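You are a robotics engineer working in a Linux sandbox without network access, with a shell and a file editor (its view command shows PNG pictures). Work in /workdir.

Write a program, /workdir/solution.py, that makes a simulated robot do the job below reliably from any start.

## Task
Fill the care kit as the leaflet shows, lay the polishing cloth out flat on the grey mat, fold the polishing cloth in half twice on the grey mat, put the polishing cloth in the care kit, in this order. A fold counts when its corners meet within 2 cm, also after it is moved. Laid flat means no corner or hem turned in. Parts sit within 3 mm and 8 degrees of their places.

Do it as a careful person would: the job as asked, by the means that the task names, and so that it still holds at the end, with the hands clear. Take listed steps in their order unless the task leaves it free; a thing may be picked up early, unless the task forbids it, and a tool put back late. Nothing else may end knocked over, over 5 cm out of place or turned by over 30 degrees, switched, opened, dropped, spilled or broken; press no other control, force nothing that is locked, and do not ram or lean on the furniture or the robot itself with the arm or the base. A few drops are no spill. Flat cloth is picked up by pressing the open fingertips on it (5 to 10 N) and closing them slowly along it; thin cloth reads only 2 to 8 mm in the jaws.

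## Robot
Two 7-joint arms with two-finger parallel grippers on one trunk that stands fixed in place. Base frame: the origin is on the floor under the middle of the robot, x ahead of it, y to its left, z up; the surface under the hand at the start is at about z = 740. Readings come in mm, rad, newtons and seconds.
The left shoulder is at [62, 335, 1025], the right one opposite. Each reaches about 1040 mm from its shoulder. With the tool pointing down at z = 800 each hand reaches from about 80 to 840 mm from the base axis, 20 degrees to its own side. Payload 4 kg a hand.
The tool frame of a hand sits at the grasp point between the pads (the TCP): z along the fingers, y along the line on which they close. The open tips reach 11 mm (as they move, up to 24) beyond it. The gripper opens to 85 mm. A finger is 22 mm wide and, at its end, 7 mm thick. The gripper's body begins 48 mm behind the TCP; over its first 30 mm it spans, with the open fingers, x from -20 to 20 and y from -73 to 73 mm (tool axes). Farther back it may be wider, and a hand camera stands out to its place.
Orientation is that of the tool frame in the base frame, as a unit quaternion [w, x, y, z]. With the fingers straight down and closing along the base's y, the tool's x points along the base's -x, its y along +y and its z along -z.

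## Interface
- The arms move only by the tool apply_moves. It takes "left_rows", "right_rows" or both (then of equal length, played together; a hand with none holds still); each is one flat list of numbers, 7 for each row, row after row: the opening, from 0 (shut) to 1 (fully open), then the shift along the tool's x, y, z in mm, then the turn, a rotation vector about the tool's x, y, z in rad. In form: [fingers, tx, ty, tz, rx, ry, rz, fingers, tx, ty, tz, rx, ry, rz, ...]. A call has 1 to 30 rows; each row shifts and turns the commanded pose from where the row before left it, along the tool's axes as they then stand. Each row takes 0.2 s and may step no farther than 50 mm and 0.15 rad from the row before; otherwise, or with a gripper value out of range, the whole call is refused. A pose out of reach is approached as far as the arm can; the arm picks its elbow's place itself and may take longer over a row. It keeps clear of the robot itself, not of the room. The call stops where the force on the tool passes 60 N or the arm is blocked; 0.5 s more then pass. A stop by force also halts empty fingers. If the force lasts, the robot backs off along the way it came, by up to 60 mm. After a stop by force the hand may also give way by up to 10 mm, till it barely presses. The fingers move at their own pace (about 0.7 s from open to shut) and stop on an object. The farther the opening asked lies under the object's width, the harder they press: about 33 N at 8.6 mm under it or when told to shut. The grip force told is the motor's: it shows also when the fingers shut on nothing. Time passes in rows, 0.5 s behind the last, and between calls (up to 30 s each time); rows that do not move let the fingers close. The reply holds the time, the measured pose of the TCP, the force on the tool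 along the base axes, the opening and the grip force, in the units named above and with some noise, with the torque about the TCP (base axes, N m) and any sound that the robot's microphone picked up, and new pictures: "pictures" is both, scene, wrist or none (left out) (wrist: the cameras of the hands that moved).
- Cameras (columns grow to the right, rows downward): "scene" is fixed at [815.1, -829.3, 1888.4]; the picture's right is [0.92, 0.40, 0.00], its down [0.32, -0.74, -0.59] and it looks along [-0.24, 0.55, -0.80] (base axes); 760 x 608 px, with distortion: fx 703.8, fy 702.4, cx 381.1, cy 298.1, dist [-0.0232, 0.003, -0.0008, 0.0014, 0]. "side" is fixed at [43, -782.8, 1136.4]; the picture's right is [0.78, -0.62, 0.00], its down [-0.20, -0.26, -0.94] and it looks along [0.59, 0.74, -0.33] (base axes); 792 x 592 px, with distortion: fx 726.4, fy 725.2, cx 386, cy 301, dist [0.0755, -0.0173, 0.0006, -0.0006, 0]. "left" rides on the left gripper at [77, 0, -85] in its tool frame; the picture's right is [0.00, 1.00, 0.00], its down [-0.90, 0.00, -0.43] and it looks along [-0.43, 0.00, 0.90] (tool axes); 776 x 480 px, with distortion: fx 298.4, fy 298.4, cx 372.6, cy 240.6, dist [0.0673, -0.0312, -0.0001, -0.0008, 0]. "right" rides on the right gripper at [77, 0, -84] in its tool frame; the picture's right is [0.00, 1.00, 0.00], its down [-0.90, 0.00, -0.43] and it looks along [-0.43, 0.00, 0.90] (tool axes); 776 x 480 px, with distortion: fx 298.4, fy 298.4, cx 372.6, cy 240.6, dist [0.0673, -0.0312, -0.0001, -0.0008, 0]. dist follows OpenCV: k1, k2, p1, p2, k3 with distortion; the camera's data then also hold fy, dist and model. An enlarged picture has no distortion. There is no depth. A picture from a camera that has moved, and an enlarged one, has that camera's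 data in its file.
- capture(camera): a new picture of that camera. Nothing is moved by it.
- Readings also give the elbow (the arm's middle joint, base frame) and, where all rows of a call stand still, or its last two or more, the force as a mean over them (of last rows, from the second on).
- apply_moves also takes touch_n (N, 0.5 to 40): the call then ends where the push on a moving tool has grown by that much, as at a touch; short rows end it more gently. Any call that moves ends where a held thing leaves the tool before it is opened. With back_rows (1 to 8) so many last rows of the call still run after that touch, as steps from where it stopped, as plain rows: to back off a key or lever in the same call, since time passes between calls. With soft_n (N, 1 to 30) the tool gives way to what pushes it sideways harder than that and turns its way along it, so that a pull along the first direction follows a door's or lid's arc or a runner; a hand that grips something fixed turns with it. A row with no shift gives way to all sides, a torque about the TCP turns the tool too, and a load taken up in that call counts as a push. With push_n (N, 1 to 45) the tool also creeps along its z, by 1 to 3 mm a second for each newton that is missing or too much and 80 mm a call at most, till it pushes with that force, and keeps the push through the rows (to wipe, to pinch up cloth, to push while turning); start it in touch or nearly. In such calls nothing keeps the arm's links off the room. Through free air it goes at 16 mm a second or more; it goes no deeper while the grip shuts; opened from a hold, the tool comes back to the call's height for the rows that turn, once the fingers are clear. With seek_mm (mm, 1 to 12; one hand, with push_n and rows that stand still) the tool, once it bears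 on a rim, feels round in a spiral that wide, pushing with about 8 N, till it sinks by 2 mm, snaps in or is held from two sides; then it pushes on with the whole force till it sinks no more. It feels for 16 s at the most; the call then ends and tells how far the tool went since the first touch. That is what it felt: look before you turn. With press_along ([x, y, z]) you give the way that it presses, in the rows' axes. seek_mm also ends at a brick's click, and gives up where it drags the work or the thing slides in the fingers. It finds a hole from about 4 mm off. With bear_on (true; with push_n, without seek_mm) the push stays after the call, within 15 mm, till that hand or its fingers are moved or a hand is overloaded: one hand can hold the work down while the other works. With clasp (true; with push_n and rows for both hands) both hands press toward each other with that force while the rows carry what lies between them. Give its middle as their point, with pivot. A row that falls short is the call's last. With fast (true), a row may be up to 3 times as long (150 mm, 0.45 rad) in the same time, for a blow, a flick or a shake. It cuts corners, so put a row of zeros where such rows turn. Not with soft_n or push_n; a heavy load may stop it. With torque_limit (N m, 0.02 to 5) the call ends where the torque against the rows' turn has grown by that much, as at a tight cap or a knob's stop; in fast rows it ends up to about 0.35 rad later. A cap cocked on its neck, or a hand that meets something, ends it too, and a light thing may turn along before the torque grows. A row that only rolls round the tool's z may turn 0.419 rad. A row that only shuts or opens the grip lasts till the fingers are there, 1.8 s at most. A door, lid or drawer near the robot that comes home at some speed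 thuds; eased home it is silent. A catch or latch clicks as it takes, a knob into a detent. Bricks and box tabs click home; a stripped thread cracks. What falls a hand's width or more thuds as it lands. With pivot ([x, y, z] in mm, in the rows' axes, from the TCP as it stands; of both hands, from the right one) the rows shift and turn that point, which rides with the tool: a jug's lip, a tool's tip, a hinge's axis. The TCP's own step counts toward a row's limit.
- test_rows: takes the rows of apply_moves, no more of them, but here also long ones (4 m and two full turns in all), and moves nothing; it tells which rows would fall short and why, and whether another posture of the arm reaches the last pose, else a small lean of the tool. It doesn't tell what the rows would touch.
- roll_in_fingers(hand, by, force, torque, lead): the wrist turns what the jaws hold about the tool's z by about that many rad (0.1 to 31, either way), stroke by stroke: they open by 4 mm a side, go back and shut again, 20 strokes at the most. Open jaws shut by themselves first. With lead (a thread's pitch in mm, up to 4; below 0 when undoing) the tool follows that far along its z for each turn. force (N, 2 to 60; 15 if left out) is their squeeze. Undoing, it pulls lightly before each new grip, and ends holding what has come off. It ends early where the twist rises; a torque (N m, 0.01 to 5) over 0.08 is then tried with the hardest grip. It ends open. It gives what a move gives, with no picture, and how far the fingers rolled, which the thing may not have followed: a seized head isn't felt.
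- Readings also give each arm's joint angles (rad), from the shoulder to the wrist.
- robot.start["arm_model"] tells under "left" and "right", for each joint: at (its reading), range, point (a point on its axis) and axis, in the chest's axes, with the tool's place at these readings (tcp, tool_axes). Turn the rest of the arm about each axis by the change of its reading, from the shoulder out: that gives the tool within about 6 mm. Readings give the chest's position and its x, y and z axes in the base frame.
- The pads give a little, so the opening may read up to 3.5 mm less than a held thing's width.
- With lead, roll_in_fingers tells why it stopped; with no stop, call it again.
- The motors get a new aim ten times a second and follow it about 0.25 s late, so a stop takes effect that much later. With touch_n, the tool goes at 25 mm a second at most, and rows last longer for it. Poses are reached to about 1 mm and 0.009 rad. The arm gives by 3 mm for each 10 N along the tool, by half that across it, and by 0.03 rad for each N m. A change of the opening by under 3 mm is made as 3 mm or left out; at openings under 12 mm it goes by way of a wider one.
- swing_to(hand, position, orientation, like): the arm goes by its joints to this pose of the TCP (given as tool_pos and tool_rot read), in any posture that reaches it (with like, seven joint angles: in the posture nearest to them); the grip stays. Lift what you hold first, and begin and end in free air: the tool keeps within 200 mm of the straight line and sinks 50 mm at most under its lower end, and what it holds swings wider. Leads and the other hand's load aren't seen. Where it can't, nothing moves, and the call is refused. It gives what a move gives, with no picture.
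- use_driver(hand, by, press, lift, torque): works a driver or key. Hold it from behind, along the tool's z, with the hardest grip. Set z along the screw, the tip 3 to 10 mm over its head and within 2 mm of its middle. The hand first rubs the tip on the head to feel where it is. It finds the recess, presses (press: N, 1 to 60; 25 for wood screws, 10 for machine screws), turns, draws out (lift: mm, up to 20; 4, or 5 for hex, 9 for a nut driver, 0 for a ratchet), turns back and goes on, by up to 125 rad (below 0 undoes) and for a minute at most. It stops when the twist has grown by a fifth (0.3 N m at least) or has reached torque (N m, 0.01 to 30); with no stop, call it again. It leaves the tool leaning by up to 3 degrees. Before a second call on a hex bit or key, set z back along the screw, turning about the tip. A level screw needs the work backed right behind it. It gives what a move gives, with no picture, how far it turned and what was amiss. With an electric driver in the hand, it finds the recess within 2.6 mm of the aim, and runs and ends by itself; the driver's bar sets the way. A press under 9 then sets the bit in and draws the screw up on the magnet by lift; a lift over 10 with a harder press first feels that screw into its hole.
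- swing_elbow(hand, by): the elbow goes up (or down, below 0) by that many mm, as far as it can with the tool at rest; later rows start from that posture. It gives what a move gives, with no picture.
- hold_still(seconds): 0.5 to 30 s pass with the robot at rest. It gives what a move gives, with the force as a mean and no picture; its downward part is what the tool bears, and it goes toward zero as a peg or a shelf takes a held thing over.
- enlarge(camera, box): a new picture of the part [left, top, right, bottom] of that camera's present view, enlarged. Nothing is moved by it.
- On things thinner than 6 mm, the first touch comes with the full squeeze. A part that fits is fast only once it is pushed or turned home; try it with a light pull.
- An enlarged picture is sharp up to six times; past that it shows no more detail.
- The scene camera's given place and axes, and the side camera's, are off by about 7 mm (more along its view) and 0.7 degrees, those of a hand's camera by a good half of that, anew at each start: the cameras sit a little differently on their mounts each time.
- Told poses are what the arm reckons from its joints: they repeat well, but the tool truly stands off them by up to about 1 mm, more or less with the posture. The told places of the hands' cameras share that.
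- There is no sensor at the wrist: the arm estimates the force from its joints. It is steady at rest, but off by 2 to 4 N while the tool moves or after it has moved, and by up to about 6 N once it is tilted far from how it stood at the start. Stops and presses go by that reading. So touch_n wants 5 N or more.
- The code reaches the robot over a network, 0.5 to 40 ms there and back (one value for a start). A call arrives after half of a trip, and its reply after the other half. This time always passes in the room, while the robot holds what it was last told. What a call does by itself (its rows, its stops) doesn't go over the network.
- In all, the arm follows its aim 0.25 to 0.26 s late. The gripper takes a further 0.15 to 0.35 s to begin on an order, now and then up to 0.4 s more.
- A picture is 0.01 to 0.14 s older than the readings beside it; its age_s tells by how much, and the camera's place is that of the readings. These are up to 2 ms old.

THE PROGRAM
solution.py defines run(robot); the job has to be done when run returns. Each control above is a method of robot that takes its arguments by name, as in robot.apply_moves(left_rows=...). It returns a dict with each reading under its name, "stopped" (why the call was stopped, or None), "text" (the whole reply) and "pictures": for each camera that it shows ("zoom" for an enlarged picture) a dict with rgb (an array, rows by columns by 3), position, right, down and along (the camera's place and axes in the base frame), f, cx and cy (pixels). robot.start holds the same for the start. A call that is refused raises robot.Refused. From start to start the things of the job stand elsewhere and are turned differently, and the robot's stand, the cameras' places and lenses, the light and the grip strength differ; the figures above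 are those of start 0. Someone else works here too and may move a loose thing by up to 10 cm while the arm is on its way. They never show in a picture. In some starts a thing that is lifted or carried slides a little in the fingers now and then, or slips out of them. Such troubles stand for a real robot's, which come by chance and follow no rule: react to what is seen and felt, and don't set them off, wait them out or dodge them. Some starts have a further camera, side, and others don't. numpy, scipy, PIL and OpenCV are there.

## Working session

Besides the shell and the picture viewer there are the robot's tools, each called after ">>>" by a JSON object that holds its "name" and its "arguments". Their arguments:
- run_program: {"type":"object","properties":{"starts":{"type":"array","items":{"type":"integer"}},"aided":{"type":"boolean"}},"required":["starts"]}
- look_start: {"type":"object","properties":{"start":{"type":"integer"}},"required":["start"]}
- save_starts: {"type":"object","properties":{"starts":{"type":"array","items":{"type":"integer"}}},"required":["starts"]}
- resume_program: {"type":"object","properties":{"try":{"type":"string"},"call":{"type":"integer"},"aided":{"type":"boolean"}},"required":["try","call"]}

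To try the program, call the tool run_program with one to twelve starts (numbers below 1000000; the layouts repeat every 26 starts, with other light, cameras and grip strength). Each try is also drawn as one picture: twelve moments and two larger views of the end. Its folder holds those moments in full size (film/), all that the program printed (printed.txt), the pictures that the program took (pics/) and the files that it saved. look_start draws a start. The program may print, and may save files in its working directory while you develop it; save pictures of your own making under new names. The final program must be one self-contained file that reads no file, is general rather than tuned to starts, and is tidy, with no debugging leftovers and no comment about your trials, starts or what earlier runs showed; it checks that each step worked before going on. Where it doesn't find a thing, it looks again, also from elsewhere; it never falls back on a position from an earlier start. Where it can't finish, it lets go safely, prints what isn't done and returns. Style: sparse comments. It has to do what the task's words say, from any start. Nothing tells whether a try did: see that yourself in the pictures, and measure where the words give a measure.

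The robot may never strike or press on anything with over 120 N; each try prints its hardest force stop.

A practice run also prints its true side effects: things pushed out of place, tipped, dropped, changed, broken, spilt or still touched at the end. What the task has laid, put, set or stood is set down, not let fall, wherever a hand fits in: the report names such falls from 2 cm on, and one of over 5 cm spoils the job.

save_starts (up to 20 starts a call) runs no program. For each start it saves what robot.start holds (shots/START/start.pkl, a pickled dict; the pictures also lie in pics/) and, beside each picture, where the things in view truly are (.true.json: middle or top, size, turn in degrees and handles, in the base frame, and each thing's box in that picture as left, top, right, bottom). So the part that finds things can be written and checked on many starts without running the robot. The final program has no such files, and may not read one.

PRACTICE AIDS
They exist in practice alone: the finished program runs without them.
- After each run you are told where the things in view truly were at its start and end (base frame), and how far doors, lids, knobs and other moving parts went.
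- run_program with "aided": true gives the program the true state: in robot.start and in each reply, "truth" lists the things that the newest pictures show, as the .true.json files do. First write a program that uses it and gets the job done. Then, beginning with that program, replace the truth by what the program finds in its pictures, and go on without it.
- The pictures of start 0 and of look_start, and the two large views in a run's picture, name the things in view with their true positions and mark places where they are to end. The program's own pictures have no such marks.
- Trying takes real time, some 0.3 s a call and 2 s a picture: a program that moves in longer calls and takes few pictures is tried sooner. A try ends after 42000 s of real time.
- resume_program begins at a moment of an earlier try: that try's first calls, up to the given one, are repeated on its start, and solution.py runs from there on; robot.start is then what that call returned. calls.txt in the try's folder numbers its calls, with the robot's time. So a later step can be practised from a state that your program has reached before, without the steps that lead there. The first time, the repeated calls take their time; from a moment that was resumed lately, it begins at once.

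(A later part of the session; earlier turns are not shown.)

```bash
cd /workdir; ls; ls src dev; wc -l src/*.py; cat dev/mk.sh; cat dev/w2.py; cat dev/w0.py
```

```text
dev
pics
runs
shots
solution.py
src
src_v23
src_v25
start0
view
dev:
core0.py
crop.py
e1.py
e2.py
e3.py
fake.py
folds.py
ik.py
last.sh
lg.sh
mk.sh
mkr.sh
mont.py
off.py
p1.py
p2.py
p3.py
p4.py
p5.py
pv.py
rel.py
show.sh
spy.py
sq.py
t1.py
t2.py
t3.py
t4.py
t5.py
t6.py
t7.py
t8.py
t9.py
top.py
truth.py
v0.py
v1.py
v2.py
w0.py
w1.py
w2.py
x1.py
x2.py
x3.py
x4.py
x5.py
x6.py
x7.py
x8.py
x9.py
y1.py
y2.py
z1.py
z2.py
z3.py
zz.sh

src:
a_base.py
b_view.py
c_site.py
d_part_sight.py
e_cloth_sight.py
f_arms.py
g_parts.py
h_cloth.py
i_run.py
   68 src/a_base.py
   88 src/b_view.py
  150 src/c_site.py
  157 src/d_part_sight.py
   89 src/e_cloth_sight.py
  175 src/f_arms.py
  305 src/g_parts.py
  364 src/h_cloth.py
   23 src/i_run.py
 1419 total
#!/bin/bash
cd /workdir; cat src/[a-i]_*.py dev/spy.py dev/w0.py "$@" > solution.py; python -m pyflakes solution.py 2>/dev/null | head
def run(robot):
    robot = Spy(robot); arms = Arms(robot); mat, kit, views = survey(arms)
    try:
        Packer(arms, mat, kit, views).fill(); log('DONE', arms.reply['t'])
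    except Trouble as e:
        log('TROUBLE', repr(e)); say(arms, 'trouble', *HANDS); arms.go({h: Pose() for h in HANDS}, pictures='both')
_survey = survey
def survey(arms):
    mat, kit, views = _survey(arms); log('cal', ints(mat), TRUTH['grey mat_top']['top'], arms.mounts); return mat, kit, views
def note(self, tag):
    log('   ', tag, widths(self.arms), ints(tc()[0]))
Folder.note = note
Packer.note = lambda self, tag: log('   ', tag)
def part_truth(part):
    t = TRUTH.get(part.name)
    return t and (vec(*t['centre']), t['tilt'])
def seen_line(part, s):
    t = part_truth(part)
    if s is None or t is None: return f"{part.colour} seen={s is not None} true={t}"
    return f"{part.colour} at {ints(s.foot)} err={s.foot + s.axis * part.height / 2 - t[0]} tilt={math.degrees(math.acos(np.clip(s.axis[2], -1, 1))):.0f}/{t[1]} s={s.score:.2f}"
def ptrace(name, after=None):
    old = getattr(Packer, name)
    def new(self, *a, **k):
        if after is None: log(f"[{self.arms.robot.n}] t={self.arms.reply['t']} {name}", *[x.colour if isinstance(x, Part) else f"{x.hand[0]} az={x.azimuth:.0f} lean={x.lean} room={x.room:.0f}" for x in a if isinstance(x, (Part, Grip))])
        r = old(self, *a, **k)
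        if after: after(self, r, *a, **k)
        return r
    setattr(Packer, name, new)
for name in ('search', 'shift', 'insert', 'release'): ptrace(name)
ptrace('__init__', lambda self, r, *a: [log('  survey', seen_line(p, s)) for p, s in self.seen.items()])
for name in ('inspect', 'search'): ptrace(name, lambda self, r, part, *a: log(f'  [{self.arms.robot.n}] saw', seen_line(part, self.seen[part])))
ptrace('take', lambda self, r, part, grip: log('   took', widths(self.arms), part_truth(part)))
_is_seated = is_seated
def is_seated(part, views, foot):
    r = _is_seated(part, views, foot); t = part_truth(part); log('   seated', part.colour, r, *is_seated.last, 'true', t[0] - foot - UP * part.height / 2, t[1]); return r
```

```bash
cd /workdir; cat src/a_base.py src/b_view.py src/c_site.py
```

```text
"""Fill the care kit, spread the polishing cloth, fold it twice and lay it in the kit."""
import contextlib
import math
import re
from collections import namedtuple

import cv2
import numpy as np
from scipy import ndimage
from scipy.optimize import least_squares, minimize
from scipy.spatial.transform import Rotation

HANDS = ("left", "right")
SIDE = {"left": 1, "right": -1}
TABLE = 740.0
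UP = np.array([0.0, 0.0, 1.0])


class Trouble(Exception):
    """A step that could not be done."""


def vec(*values):
    return np.array(values, float)


def norm(v):
    return float(np.linalg.norm(v))


def unit(v):
    return v / max(norm(v), 1e-9)


def level(p, z=0.0):
    return vec(p[0], p[1], z)


def heading(degrees):
    return vec(math.cos(math.radians(degrees)), math.sin(math.radians(degrees)), 0)


def bearing(v):
    return math.degrees(math.atan2(v[1], v[0]))


def wrap(angle, period=360):
    return (angle + period / 2) % period - period / 2


def turn(axis, degrees):
    return Rotation.from_rotvec(unit(axis) * math.radians(degrees)).as_matrix()


def aim(azimuth=0.0, lean=0.0):
    """Tool axes with the camera on the azimuth side and the fingers leaning that way."""
    return Rotation.from_euler("ZY", [azimuth, -lean], degrees=True).as_matrix() @ np.diag([1.0, -1.0, -1.0])


def tip_length(width):
    return math.sqrt(57.15 ** 2 - (width / 2 - 6) ** 2) - 32.83


def circle(count):
    angles = np.arange(count) * 2 * math.pi / count
    return np.stack([np.cos(angles), np.sin(angles), np.zeros(count)], 1)


# ---------------------------------------------------------------- pictures

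class View:
    """A picture with its camera; `mount` is the camera's (shared, refined) mounting error."""

    def __init__(self, picture, mount, tool=None):
        self.rgb = np.asarray(picture["rgb"], np.float32)
        self.focal = vec(picture["f"], picture.get("fy", picture["f"]))
        self.centre = vec(picture["cx"], picture["cy"])
        self.dist = vec(*picture.get("dist", [0] * 5))
        self.told_place = vec(*picture["position"])
        self.told_axes = np.array([picture[k] for k in ("right", "down", "along")], float).T
        self.mount = mount
        self.clear = np.ones(self.rgb.shape[:2], np.float32)
        if tool is not None:
            self.hide_hand(*tool)

    def pose(self, mount=None):
        mount = self.mount if mount is None else mount
        return (self.told_place + self.told_axes @ mount[:3],
                self.told_axes @ Rotation.from_rotvec(mount[3:] / 300).as_matrix())

    def distort(self, x, y):
        k1, k2, p1, p2, k3 = self.dist
        r2 = np.minimum(x * x + y * y, 2.6)
        gain = 1 + r2 * (k1 + r2 * (k2 + r2 * k3))
        return (x * gain + 2 * p1 * x * y + p2 * (r2 + 2 * x * x),
                y * gain + p1 * (r2 + 2 * y * y) + 2 * p2 * x * y)

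    def project(self, points):
        place, axes = self.pose()
        q = (points - place) @ axes
        depth = np.maximum(q[..., 2], 1.0)
        x, y = np.clip(q[..., 0] / depth, -20, 20), np.clip(q[..., 1] / depth, -20, 20)
        return np.stack(self.distort(x, y), -1) * self.focal + self.centre

    def rays(self, pixels):
        seen = (pixels - self.centre) / self.focal
        ideal = seen.copy()
        for _ in range(12):
            ideal += seen - np.stack(self.distort(ideal[..., 0], ideal[..., 1]), -1)
        return np.concatenate([ideal, np.ones_like(ideal[..., :1])], -1)

    def hit(self, rays, z, mount=None):
        place, axes = self.pose(mount)
        way = rays @ axes.T
        return place + way * ((z - place[2]) / np.minimum(way[..., 2], -1e-3))[..., None]

    def pixel_size(self, points):
        place, axes = self.pose()
        return (points - place) @ axes[:, 2] / self.focal[0]

    def sample(self, image, points):
        """Values of an image of this view at a 2-D array of points in the room."""
        uv = self.project(points).astype(np.float32)
        return cv2.remap(image, uv[..., 0], uv[..., 1], cv2.INTER_LINEAR, borderValue=0)

    def hide(self, corners):
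        outline = cv2.convexHull(np.clip(self.project(corners), -3000, 3000).astype(np.int32))
        cv2.fillConvexPoly(self.clear, outline, 0.0)

    def hide_hand(self, place, axes, width):
        tip, half = tip_length(width), width / 2
        boxes = [(22, -45, 45, -75, -50)]
        for s in (1, -1):
            boxes += [(13, s * (half - 1.5), s * (half + 10), tip - 42, tip + 1.5),
                      (16, s * (half - 1.5), s * (half + 20), tip - 62, tip - 36),
                      (18, s * max(half - 18, 0), s * (half + 30), -75, tip - 54)]
        for x, y0, y1, z0, z1 in boxes:
            self.hide(place + np.array([[a, b, c] for a in (-x, x) for b in (y0, y1) for c in (z0, z1)]) @ axes.T)


class Chart:
    """A level grid of points; rows run along `yaw`, columns to the left of it."""

    def __init__(self, centre, half, cell, yaw=0.0):
        self.cell, self.ahead, self.left = cell, heading(yaw), heading(yaw + 90)
        self.origin = centre - self.ahead * half[0] - self.left * half[1]
        self.points = self.place(*np.mgrid[:int(2 * half[0] / cell) + 1, :int(2 * half[1] / cell) + 1])

    def place(self, row, col):
        return self.origin + self.cell * (np.multiply.outer(row, self.ahead) + np.multiply.outer(col, self.left))


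def peak(image):
    return np.unravel_index(np.argmax(image), image.shape)


# ---------------------------------------------------------------- mat, kit, calibration

MAT_HALF = 200.0
INSERT_TOP, INSERT_HALF = TABLE + 20, (38.0, 108.0)
KIT_FLOOR, KIT_RIM = TABLE + 5, TABLE + 26
SOCKETS = np.array([[0, 81.5, 14.5], [0, 25.7, 22.5], [0, -34.0, 16.5], [0, -83.8, 9.5]])   # x, y, radius


class Frame(namedtuple("Frame", "x y yaw")):
    """A level frame on the table."""

    def at(self, x=0.0, y=0.0, z=TABLE):
        return vec(self.x, self.y, z) + heading(self.yaw) * x + heading(self.yaw + 90) * y

    def local(self, points):
        d = points - vec(self.x, self.y, 0)
        return np.stack([d @ heading(self.yaw), d @ heading(self.yaw + 90)], -1)


def find_mat(views):
    """The grey square: the place where all sides step up to the brighter table."""
    best, n = (0, None), 100
    for yaw in range(-20, 21, 2):
        chart = Chart(vec(640, 0, TABLE), (480, 560), MAT_HALF * 2 / n, yaw)
        score = 0
        for view in views:
            tone = np.log(view.sample(view.rgb.max(2), chart.points) + 10)
            clear = cv2.erode(view.sample(view.clear, chart.points), np.ones((5, 5))) > 0.99
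            for axis in (0, 1):
                step = (np.roll(tone, -2, axis) - np.roll(tone, 2, axis)) * clear
                down, up = (ndimage.uniform_filter1d(1.0 * ((s > 0.18) & (s < 0.8)), n - 6, 1 - axis) for s in (-step, step))
                score += np.roll(down, n // 2, axis) + np.roll(up, -n // 2, axis) * (0.4, 1)[axis]
        score = ndimage.gaussian_filter(score, 2.5)
        score = score[n // 2:-n // 2, n // 2:-n // 2] / len(views)
        if score.max() > best[0]:
            row, col = peak(score)
            best = score.max(), Frame(*chart.place(row + n // 2, col + n // 2)[:2], yaw)
    return best[1] if best[0] > 0.7 else None


def find_kit(view, near, half, yaws=range(-30, 31, 5), empty=range(4)):
    """The light insert with its dark, empty sockets in the dark tray."""
    cell = 2.0
    x, y = np.mgrid[-90:INSERT_HALF[0] + 25:cell, -INSERT_HALF[1] - 24:INSERT_HALF[1] + 25:cell]
    model = np.float32((abs(x) < INSERT_HALF[0]) & (abs(y) < INSERT_HALF[1]))
    model[(x > INSERT_HALF[0] + 6) | (abs(y) > INSERT_HALF[1] + 6)] = 0.7
    for i, (sx, sy, radius) in enumerate(SOCKETS):
        model[np.hypot(x - sx, y - sy) < radius] = 0 if i in empty else 0.4
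    model = cv2.GaussianBlur(model, (0, 0), 1)
    layers, best = np.dstack([view.rgb[..., :2].min(2), view.clear]), (0, None)
    for yaw in yaws:
        chart = Chart(level(near, INSERT_TOP), (half[0] + 90, half[1] + 132), cell, yaw)
        tone, clear = np.moveaxis(view.sample(layers, chart.points), 2, 0)
        tone = np.where(clear > 0.99, tone, np.float32(0.7 * layers[..., 0].mean()))
        score = cv2.matchTemplate(tone + np.float32(np.indices(tone.shape).sum(0) % 2), model, cv2.TM_CCOEFF_NORMED)
        if score.max() > best[0]:
            row, col = peak(score)
            best = score.max(), Frame(*chart.place(row - x[0, 0] / cell, col - y[0, 0] / cell)[:2], yaw)
    return best[1] if best[0] > 0.55 else None


def mat_outline():
    """Edge points with their normals, which point to the brighter side; the leaflet may hide the far edge."""
    along = np.arange(-175, 176, 10.0)[:, None]
    normals = np.repeat(circle(4)[1:], len(along), 0)
    return normals * MAT_HALF + np.tile(along, (3, 1)) * np.cross(UP, normals) + UP * TABLE, normals


def kit_outline(empty=range(4)):
    along = np.arange(-95, 96, 6.0)[:, None] * vec(0, 1, 0)
    points, normals = [along + vec(-INSERT_HALF[0], 0, 0)], [np.tile(vec(1, 0, 0), (len(along), 1))]
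    for x, y, radius in SOCKETS[list(empty)]:
        normals.append(circle(int(radius * 1.6)))
        points.append(vec(x, y, 0) + normals[-1] * radius)
    return np.vstack(points) + UP * INSERT_TOP, np.vstack(normals)


def trace_edges(view, frame, outline, span):
    """Looks for the dark-to-bright step along each normal; gives the rays to those found."""
    axes = turn(UP, frame.yaw)
    points, normals = outline[0] @ axes.T + frame.at(z=0), outline[1] @ axes.T
    size = view.pixel_size(points)
    pitch = np.maximum(size / 2, span / 24)
    steps = np.arange(-30, 31)
    line = points[:, None] + normals[:, None] * (pitch[:, None] * steps)[..., None]
    tone = view.sample(view.rgb[..., 0], line)
    slope = ndimage.gaussian_filter1d(tone, 1.6, axis=1, order=1)
    reach = np.ceil(span / pitch)[:, None]
    k = np.argmax(np.where(abs(steps) <= reach, slope, -1e3), 1)
    rows = np.arange(len(k))
    a, b, c = (slope[rows, k + i] for i in (-1, 0, 1))
    dark, bright = tone[rows, k - 4], tone[rows, k + 4]
    clear = np.where(abs(steps) <= reach + 4, view.sample(view.clear, line), 1).min(1) > 0.99
    good = clear & (size > 0) & (b > a) & (b >= c) & (bright > 1.2 * dark + 5)
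    offset = (steps[k] + (a - c) / np.minimum(2 * (a - 2 * b + c), -1e-6)) * pitch
    found = points + normals * offset[:, None]
    return view.rays(view.project(found[good])), outline[0][good], outline[1][good], size[good]


def edge_errors(view, frame, edges, mount=None):
    rays, points, normals, size = edges
    seen = frame.local(view.hit(rays, points[:, 2], mount))
    return ((seen - points[:, :2]) * normals[:, :2]).sum(1) / size


def calibrate(views, mounts, mat, kit):
    """Fits the mat, the kit and both hand cameras' mounting errors to the edges in all views."""
    outlines = mat_outline(), kit_outline()
    x = vec(*mounts["left"], *mounts["right"], *mat, *kit, 0, 0)
    for spans in ((26, 10), (14, 7), (8, 5), (4, 2.5), (3, 2)):
        frames = Frame(*x[12:15]), Frame(*x[15:18])
        traces = [(HANDS.index(hand), view, i, trace_edges(view, frames[i], outlines[i], spans[i]))
                  for hand, view in views for i in (0, 1)]

        def errors(x):
            found = [edge_errors(view, Frame(*x[12 + 3 * i:15 + 3 * i]), edges, x[6 * h:6 * h + 6]) - x[18 + i] * (spans[0] < 5)
                     for h, view, i, edges in traces]
            return np.concatenate(found + [x[:12] / 6, x[18:]])

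        fit = least_squares(errors, x, loss="cauchy", f_scale=spans[0] / 9, max_nfev=30)
        x = fit.x
        mounts["left"][:], mounts["right"][:] = x[:6], x[6:12]
    return Frame(*x[12:15]), Frame(*x[15:18]), float(np.median(abs(fit.fun)))


def fit_kit(views, guess, empty):
    """The kit's frame near the guess, or None if the insert's edge and the empty sockets are not there."""
    outline, kit = kit_outline(empty), guess
    for span in (7, 3, 2):
        traces = [(view, trace_edges(view, kit, outline, span)) for view in views]

        def errors(x):
            return np.concatenate([edge_errors(view, Frame(*x), edges) for view, edges in traces] + [(x - guess) / 4])

        kit = Frame(*least_squares(errors, vec(*kit), loss="cauchy", f_scale=span / 3).x)
    found = np.concatenate([edges[2] for _, edges in traces])
    across = abs(outline[1][:, 1]) > 0.5
    return kit if len(found) > 20 and (abs(found[:, 1]) > 0.5).sum() >= 0.4 * across.sum() else None


def track_kit(views, kit, empty):
    """The kit is loose, so it is sought anew if it is not where it was."""
    found = fit_kit(views, kit, empty) if len(empty) else None
    for view in views:
        if found is None:
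            guess = find_kit(view, kit.at(), (130, 130), kit.yaw + np.arange(-24, 25, 4), empty)
            found = guess and fit_kit(views, guess, empty)
    return found
```

```bash
cd /workdir; cat src/d_part_sight.py src/f_arms.py src/i_run.py dev/spy.py
```

```text
# ---------------------------------------------------------------- seeing the parts

OWN, TRIM, ANY = 1, 2, 3        # a band shows the part's own colour, its trim, or either

Part = namedtuple("Part", "name colour radius height grip bands")       # bands: from, to, lower and upper radius, kind
Sighting = namedtuple("Sighting", "foot axis score")

PARTS = (Part("cleaner bottle", "blue", 14, 72, 30, ((0, 17, 14, 14, OWN), (17, 42, 14, 14, ANY), (42, 48, 14, 14, OWN),
                                                    (48, 52, 14, 10, OWN), (52, 72, 8, 8, TRIM))),
         Part("polish tin", "red", 22, 29, 21, ((0, 19.5, 21.5, 21.5, TRIM), (19.5, 29, 22, 22, OWN), (29, 29.1, 16, 16, ANY))),
         Part("black loupe", "black", 16, 34, 21, ((0, 12, 16, 16, OWN), (12, 26, 16, 13, OWN), (26, 30, 13.2, 13.2, TRIM),
                                                  (30, 34, 13, 13, OWN), (34, 34.1, 11, 11, ANY))),
         Part("link tube", "green", 9, 58, 30, ((0, 46, 8.7, 8.7, TRIM), (46, 58, 9, 9, OWN))))
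LENS = Part("lens", "grey", 11, 34, 21, ((34, 34.1, 11, 11, OWN),))


def ramp(values, low, high):
    return np.clip((values - low) / (high - low), 0, 1).astype(np.float32)


def share(values, mask):
    return values[mask].sum() / (mask.sum() + 1)


def evidence(view, part, near):
    """Two maps: how much each pixel looks like the part's own colour, and like its trim."""
    rgb = cv2.GaussianBlur(view.rgb, (0, 0), 0.7)
    grey = rgb[(rgb.min(2) > 0.72 * rgb.max(2)) & (rgb.max(2) > 70) & (rgb.max(2) < 245)]
    if len(grey):
        white = np.median(grey / grey.mean(1, keepdims=True), 0)
        rgb = rgb / white
    (r, g, b), top = np.moveaxis(rgb, 2, 0), rgb.max(2) + 10
    scale = 1 / max(view.pixel_size(near), 0.25)
    if part.colour == "black":
        ground = cv2.morphologyEx(top, cv2.MORPH_CLOSE, np.ones((int(24 * scale) * 2 + 1,) * 2))
        own = ramp(1 - top / ground, 0.2, 0.45) * ramp(-abs(b - r) / top, -0.3, -0.2)
        return own, ramp(yellowness(rgb), 0.1, 0.3) * cv2.dilate(own, np.ones((int(4 * scale) * 2 + 1,) * 2))
    own = {"blue": ramp(np.minimum(g - r - 0.35 * (b - r), 0.35 * (b - r)) / top, 0.02, 0.08),
           "red": ramp((r - g - abs(g - b)) / top, 0.1, 0.26), "green": ramp((g - np.maximum(r, b)) / top, 0.06, 0.24),
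           "grey": ramp(np.log(np.minimum(top, b + 10)), 3.4, 5)}[part.colour]
    edges = np.hypot(*np.gradient(np.log(top))) * scale
    return own, ramp(cv2.GaussianBlur(edges, (0, 0), 2.5 * scale), 0.005, 0.05)


def mark_height(part):
    bands = [band for band in part.bands if band[4] == OWN]
    return (bands[0][0] + bands[-1][1]) / 2


def sink(part, axis):
    """How far the part reaches below the middle of its foot."""
    return part.radius * math.hypot(*axis[:2]) - min(0, part.height * axis[2])


class Matcher:
    """Scores poses of a part near a point by drawing it into the views."""

    def __init__(self, part, views, maps, point, border=5):
        self.part, self.windows = part, []
        for view, (own, trim) in zip(views, maps):
            (u, v), size = view.project(point), view.pixel_size(point)
            if size > 0 and view.sample(view.clear, point[None, None])[0, 0] > 0.99:
                half, margin = (part.radius + 48) / max(size, 0.25), np.ones((int(border / max(size, 0.25)) * 2 + 1,) * 2)
                box = np.s_[max(int(v - half), 0):int(v + half), max(int(u - half), 0):int(u + half)]
                self.windows.append((view, vec(box[1].start, box[0].start), margin, view.clear[box] > 0.99, own[box], trim[box]))

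    def score(self, foot, axis):
        side = unit(np.cross(axis, vec(0.6, 0.7, 0.39)))
        ring, bands = circle(24) @ np.array([side, np.cross(axis, side), axis]), np.array(self.part.bands)
        rings = foot + bands[:, :2, None, None] * axis + bands[:, 2:4, None, None] * ring
        scores = []
        for view, origin, margin, clear, own, trim in self.windows:
            drawn, pixels = np.zeros(clear.shape, np.uint8), np.int32((view.project(rings) - origin) * 16)
            along = (view.pose()[0] - foot) @ axis
            for i in np.argsort(-abs(bands[:, 0] - along) - abs(bands[:, 1] - along) + 1e-3 * bands[:, 0] * np.sign(along - bands[:, 0])):
                cv2.fillConvexPoly(drawn, cv2.convexHull(pixels[i].reshape(-1, 2)), int(bands[i, 4]), cv2.LINE_4, 4)
            mine, second = (drawn == OWN) & clear, (drawn == TRIM) & clear
            around = (cv2.dilate(drawn & OWN, margin) > (drawn & OWN)) & clear
            scores.append(0.85 * (share(own, mine) - share(own, around)) + 0.15 * share(trim, second))
        return sum(scores) / max(len(scores), 1)

    def fit(self, mark, axis, freedom=3):
        """Refines the coloured middle's x and y, then z, then the axis; a part rests on or above the table."""
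        def pose(x):
            x = np.pad(x, (0, 6 - freedom))
            way = Rotation.from_rotvec(x[3:] / 20).apply(axis)
            foot = mark + x[:3] - way * mark_height(self.part)
            return foot + UP * max(0, TABLE + sink(self.part, way) - foot[2]), way

        def cost(x):
            foot, way = pose(x)
            return 0.002 * (foot[2] - sink(self.part, way) - TABLE) - self.score(foot, way)

        fit = minimize(cost, np.zeros(freedom), method="Nelder-Mead", options={
            "initial_simplex": np.eye(freedom + 1, freedom) * 4 - 0.5, "xatol": 0.15, "fatol": 0.003, "maxfev": 50 * freedom})
        return Sighting(*pose(fit.x), -fit.fun)


def candidates(part, views, maps, centre, half, count=5):
    """Points in the room at which two views or more show a patch of the part's colour."""
    chart, best, heights = Chart(level(centre), half, 3.0), 0, 0
    holes = [np.ones((int(11 / max(view.pixel_size(level(centre, TABLE)), 0.5)) * 2 + 1,) * 2) for view in views]
    layers = [np.dstack([cv2.morphologyEx(own, cv2.MORPH_CLOSE, hole), view.clear]) for view, (own, _), hole in zip(views, maps, holes)]
    for z in TABLE + np.arange(10, 70, 10):
        seen = np.array([view.sample(layer, chart.points + UP * z) for view, layer in zip(views, layers)])
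        patch = np.sort(seen[..., 0] * (seen[..., 1] > 0.99), 0)[-2]
        score = cv2.GaussianBlur(patch, (0, 0), part.radius / 4.5) - cv2.GaussianBlur(patch, (0, 0), part.radius / 1.8)
        heights, best = np.where(score > best, z, heights), np.maximum(score, best)
    rows, cols = np.nonzero((best == ndimage.maximum_filter(best, 13)) & (best > 0.08))
    order = np.argsort(-best[rows, cols])[:count]
    return [chart.place(row, col) + UP * heights[row, col] for row, col in zip(rows[order], cols[order])]


def locate(part, views, centre, half):
    """Where and how the part stands or lies, or None."""
    maps = [evidence(view, part, level(centre, TABLE + 20)) for view in views]
    best = Sighting(None, None, 0.0)
    for mark in candidates(part, views, maps, centre, half):
        matcher = Matcher(part, views, maps, mark)
        found = matcher.fit(mark, UP)
        if found.score < 0.75:
            mark = found.foot + UP * mark_height(part)
            ways = sorted([*circle(16), -UP], key=lambda way: -matcher.score(mark - way * mark_height(part), way))
            other = max((matcher.fit(mark, way, 6) for way in ways[:4]), key=lambda s: s.score)
            if other.score > found.score + 0.05 and other.axis[2] < 0.7:
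                found = other
        best = max(best, found, key=lambda s: s.score)
        if best.score > 0.65:
            break
    return best if best.score > 0.4 else None


def telltale(part):
    """What shows of a part among dark fingers or sockets: all above the insert, and of the black loupe its lens."""
    depth = INSERT_TOP - KIT_FLOOR
    bands = [(max(band[0], depth), *band[1:]) for band in part.bands if band[1] > depth]
    return LENS if part.colour == "black" else part._replace(bands=bands)


def foot_in_hand(part, view, foot, ahead):
    """Where the held part's foot is, near where it is due."""
    model = telltale(part)
    rise = UP * mark_height(model)
    matcher = Matcher(model, [view], [evidence(view, model, foot + rise)], foot + rise, 2)
    start = max((foot + ahead * shift for shift in range(-12, 13)), key=lambda place: matcher.score(place, UP))
    return matcher.fit(start + rise, UP, 2).foot


def is_seated(part, views, foot):
    """The part stands upright in the socket whose floor is at the foot."""
    model = telltale(part)
    mark = foot + UP * mark_height(model)
    found = Matcher(model, views, [evidence(view, model, mark) for view in views], mark, 2).fit(mark, UP)
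    is_seated.last = found.foot - foot, round(found.score, 2)
    return found.score > (0.1 if model is LENS else 0.4) and norm(level(found.foot - foot)) < 4.5 and abs(found.foot[2] - foot[2]) < 6


# ---------------------------------------------------------------- motion

SHOULDER = {"left": vec(62, 335, 1025), "right": vec(62, -335, 1025)}
WRIST, WRIST_RANGE = 309.5, (285, 706)
EASY_JOINTS = [-0.3, 0.5, -0.8, 1.8, 0.6, 0.9, -0.9]

Pose = namedtuple("Pose", "place axes width", defaults=(None, None, None))


class Blocked(Trouble):
    """A move was stopped by force or fell short."""


class Slipped(Trouble):
    """What was held is no longer in the fingers."""


def touching(point, axes, width=0.0):
    """The pose that puts the lowest edge of the fingertips at the point."""
    rise = 11 * abs(axes[2, 0]) + (width / 2 + 5) * abs(axes[2, 1])
    shift = level(axes[:, 0]) * 6 * np.clip(axes[2, 0] * 4, -1, 1)
    return Pose(point - axes[:, 2] * tip_length(width) + UP * rise + shift, axes, width)


def stretch(hand, pose):
    return norm(pose.place - WRIST * pose.axes[:, 2] - SHOULDER[hand])


def in_reach(hand, pose):
    return WRIST_RANGE[0] < stretch(hand, pose) < WRIST_RANGE[1]


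def least_lean(hand, point, azimuth, least):
    return next((lean for lean in range(least, 60, 2) if stretch(hand, touching(point, aim(azimuth, lean))) < WRIST_RANGE[1]), 60)


class Arms:
    """Moves the hands through legs: dicts of hand -> Pose, with optional "step" (mm a row) and "rows"."""

    def __init__(self, robot):
        self.robot, self.reply = robot, robot.start
        self.mounts = {hand: np.zeros(6) for hand in HANDS}
        self.goal = {hand: self.pose(hand) for hand in HANDS}

    def read(self, hand, name):
        return self.reply[f"{hand}_{name}"]

    def pose(self, hand):
        w, x, y, z = self.read(hand, "tool_rot")
        return Pose(vec(*self.read(hand, "tool_pos")), Rotation.from_quat([x, y, z, w]).as_matrix(),
                    min(self.read(hand, "grip_width"), 85.0))

    def moved(self, hand, shift, width=None):
        return Pose(self.goal[hand].place + shift, None, width)

    def split(self, legs, step):
        now = {hand: self.goal[hand] for hand in HANDS if any(hand in leg for leg in legs)}
        path = []
        for leg in legs:
            end = {hand: Pose(*(a if b is None else b for a, b in zip(now[hand], leg.get(hand, Pose())))) for hand in now}
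            spin = {hand: Rotation.from_matrix(now[hand].axes.T @ end[hand].axes).as_rotvec() for hand in now}
            count = math.ceil(max([leg.get("rows", 1)] + [norm(v) / 0.14 for v in spin.values()]
                                  + [norm(end[hand].place - now[hand].place) / leg.get("step", step) for hand in now]))
            for s in np.arange(1, count + 1) / count:
                path.append({hand: Pose(a.place + (end[hand].place - a.place) * s,
                                        a.axes @ Rotation.from_rotvec(spin[hand] * s).as_matrix(),
                                        a.width + (end[hand].width - a.width) * s) for hand, a in now.items()})
            now = end
        return path

    def rows(self, path):
        rows = {}
        for hand in path[0]:
            last, flat = self.goal[hand], []
            for pose in (entry[hand] for entry in path):
                flat += [np.clip(pose.width / 85, 0, 1), *(last.axes.T @ (pose.place - last.place)),
                         *Rotation.from_matrix(last.axes.T @ pose.axes).as_rotvec()]
                last = pose
            rows[hand + "_rows"] = [float(v) for v in flat]
        return rows

    def resync(self, hands, exact):
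        """Takes the measured pose for the commanded one; unless exact, only where they clearly differ."""
        for hand in hands:
            goal, now = self.goal[hand], self.pose(hand)
            turned = Rotation.from_matrix(goal.axes.T @ now.axes).magnitude() > 0.015
            self.goal[hand] = Pose(now.place, now.axes if exact or turned else goal.axes, goal.width)

    def go(self, *legs, step=45.0, holding=(), **options):
        """Plays the legs; True if they ran to the end, False if a touch ended them."""
        path, setbacks = self.split(legs, step), 0
        while path:
            batch = path[:30]
            self.reply = self.robot.apply_moves(**self.rows(batch), **options)
            self.goal.update(batch[-1])
            stopped = self.reply["stopped"] or ""
            short = re.search(r"out of reach.*?row (\d+)", self.reply["text"])
            if stopped or short or "push_n" in options:
                self.resync(batch[0], "now the measured" in self.reply["text"])
            row = re.search(r"row (\d+)", stopped) or short
            if stopped and row:
                for hand, pose in batch[min(int(row[1]), len(batch)) - 1].items():
                    self.goal[hand] = self.goal[hand]._replace(width=pose.width)
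            for hand in holding:
                if not self.holds(hand):
                    raise Slipped(f"the {hand} hand lost its hold")
            if stopped and "left the tool" not in stopped:
                if "touch_n" in options or "push_n" in options:
                    return False
                raise Blocked(stopped)
            if not row:
                path = path[30:]
                continue
            setbacks += 1
            if setbacks > 6:
                raise Blocked("a pose is out of reach")
            path = path[int(row[1]) - bool(stopped):]
            if path:
                path = self.split([path[0]], step) + path[1:]
        return True

    def holds(self, hand):
        """Shut fingers hold cloth if they stand apart at all; fingers round a part, if they press."""
        return self.read(hand, "grip_width") > 0.5 if self.goal[hand].width < 1 else self.read(hand, "finger_force") > 4

    def tension(self):
        return (self.read("right", "contact_force")[1] - self.read("left", "contact_force")[1]) / 2

    def look(self, *legs, free=True, **options):
        """Moves, lets the arms settle and gives the views of the hands that moved."""
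        hands = [hand for hand in HANDS if any(hand in leg for leg in legs)]
        path = self.split(legs + ({hands[0]: Pose()},), options.pop("step", 45.0))
        if len(path) > 30:
            self.go(*path[:-1], **options)
            path = path[-1:]
        self.go(*path, pictures="wrist", **options)
        self.resync([hand for hand in hands if free and norm(self.pose(hand).place - self.goal[hand].place) > 2], False)
        pictures = self.reply["pictures"]
        return {hand: View(pictures.get(hand) or self.robot.capture(camera=hand)["pictures"][hand],
                           self.mounts[hand], self.pose(hand)) for hand in hands}

    def at_ease(self, hand):
        """The elbow is up or a little out, and neither shoulder nor wrist is bent backward."""
        now, joints = self.pose(hand), self.read(hand, "joint angles")
        line = unit(now.place - WRIST * now.axes[:, 2] - SHOULDER[hand])
        out, elbow = unit(np.cross(UP, line)), self.read(hand, "elbow") - SHOULDER[hand]
        swivel = math.degrees(math.atan2(SIDE[hand] * elbow @ out, elbow @ np.cross(line, out)))
        return -15 < swivel < 45 and joints[1] > 0 and joints[5] > 0 and abs(joints[6] - EASY_JOINTS[6]) < 2

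    def swing(self, hand, pose):
        """Takes the arm to the pose in its easy posture; False where it can't get there that way."""
        x, y, z, w = Rotation.from_matrix(pose.axes).as_quat().tolist()
        try:
            self.reply = self.robot.swing_to(hand=hand, position=pose.place.tolist(), orientation=[w, x, y, z], like=EASY_JOINTS)
        except self.robot.Refused:
            return False
        self.goal[hand] = self.goal[hand]._replace(place=pose.place, axes=pose.axes)
        if self.reply["stopped"]:
            self.resync([hand], True)
        return not self.reply["stopped"]

    def ease(self):
        for hand in HANDS:
            if not self.at_ease(hand) and not self.swing(hand, self.goal[hand]):
                with contextlib.suppress(self.robot.Refused):
                    self.reply = self.robot.swing_elbow(hand=hand, by=400)

    def facing(self, hand, azimuth):
        """Legs that roll the upright hand to the azimuth by the way that unwinds the wrist."""
        now = bearing(self.goal[hand].axes[:, 0])
        wound = -SIDE[hand] * math.degrees(self.read(hand, "joint angles")[6])
        change = min((wrap(azimuth - now) + k for k in (0, 360, -360)), key=lambda c: abs(wound + c))
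        return [{hand: Pose(None, aim(now + change * s))} for s in (0.5, 1)]


# ---------------------------------------------------------------- the job

def survey(arms):
    """Finds the mat and the kit and calibrates the hand cameras on them; gives both and the views taken."""
    for x, y, z in ((520, 230, 330), (580, 150, 380), (480, 320, 300), (600, 280, 400)):
        high = {hand: Pose(vec(x, SIDE[hand] * y, TABLE + z), aim(0, 28), 85) for hand in HANDS}
        for hand in HANDS:
            if not arms.swing(hand, high[hand]):
                arms.go({hand: Pose(level(arms.goal[hand].place, TABLE + 320))}, *arms.facing(hand, 0))
        views = arms.look(high)
        mat, kit = find_mat(list(views.values())), find_kit(views["right"], vec(700, -300, 0), (250, 250))
        if mat is None or kit is None:
            continue
        views = list(views.items())
        for azimuth, y, z in ((-60, 40, 230), (60, -20, 150)):
            views += arms.look({"right": Pose(kit.at(-110, y, TABLE + 150), aim(azimuth, 25)),
                                "left": Pose(mat.at(-110, 200 + azimuth, TABLE + z), aim(-azimuth, 25))}).items()
        mat, kit, error = calibrate(views, arms.mounts, mat, kit)
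        if error < 0.8:
            return mat, kit, [view for _, view in views]
    raise Trouble("the mat and the kit are not to be seen")


# ---- development only
import os, pickle, time
TRUTH = {}
np.set_printoptions(precision=1, suppress=True, linewidth=200)
def log(*a):
    with open("log.txt", "a") as f: print(*a, file=f)
def startno(): return int(re.search(r"start(\d+)", os.getcwd())[1])
def say(arms, tag, *hands):
    r = arms.reply
    log(f"[{arms.robot.n}] t={r['t']} {tag}", *[f"| {h[0]} p={r[h+'_tool_pos']} F={r[h+'_contact_force']} w={r[h+'_grip_width']} gf={r[h+'_finger_force']}" for h in hands])
def snap(arms, centre, half=170):
    c = arms.robot.start['pictures'].get('side')
    if c is None: return
    d = centre - c["position"]; z = d @ c["along"]; u, v = c["cx"] + c["f"] * d @ c["right"] / z, c["cy"] + c["f"] * d @ c["down"] / z
    k = half * c["f"] / z; H, W = c["rgb"].shape[:2]
    try: arms.robot.enlarge(camera='side', box=[int(max(0, u - k)), int(max(0, v - k * .78)), int(min(W, u + k)), int(min(H, v + k * .78))])
    except Exception as e: log('snap', e)
class Spy:
    def __init__(self, robot): self.robot, self.start, self.n, self.Refused = robot, robot.start, 0, robot.Refused; self.note(robot.start, 'start')
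    def note(self, r, name):
        for t in r.get("truth") or []: TRUTH[t["name"] + ("_top" if "top" in t else "")] = t
        extra = [l[:260] for l in r["text"].split("\n") if not l.startswith(("left_", "right_", "chest", "t:")) and "joints allow" not in l and l.strip() and name not in ('start', 'enlarge', 'capture')]
        if extra: log(f"    <{self.n}>", *extra)
        if r.get("pictures") and name != 'enlarge':
            slim = {k: v for k, v in r.items() if k != 'pictures'}
            slim['pictures'] = {c: {k: v for k, v in p.items() if k != 'rgb'} for c, p in r['pictures'].items()}
            pickle.dump((slim, dict(TRUTH)), open(f"r{self.n:03d}.pkl", "wb"))
    def __getattr__(self, name):
        def call(**kw):
            r = getattr(self.robot, name)(**kw); self.n += 1; self.note(r, name); return r
        return call
```

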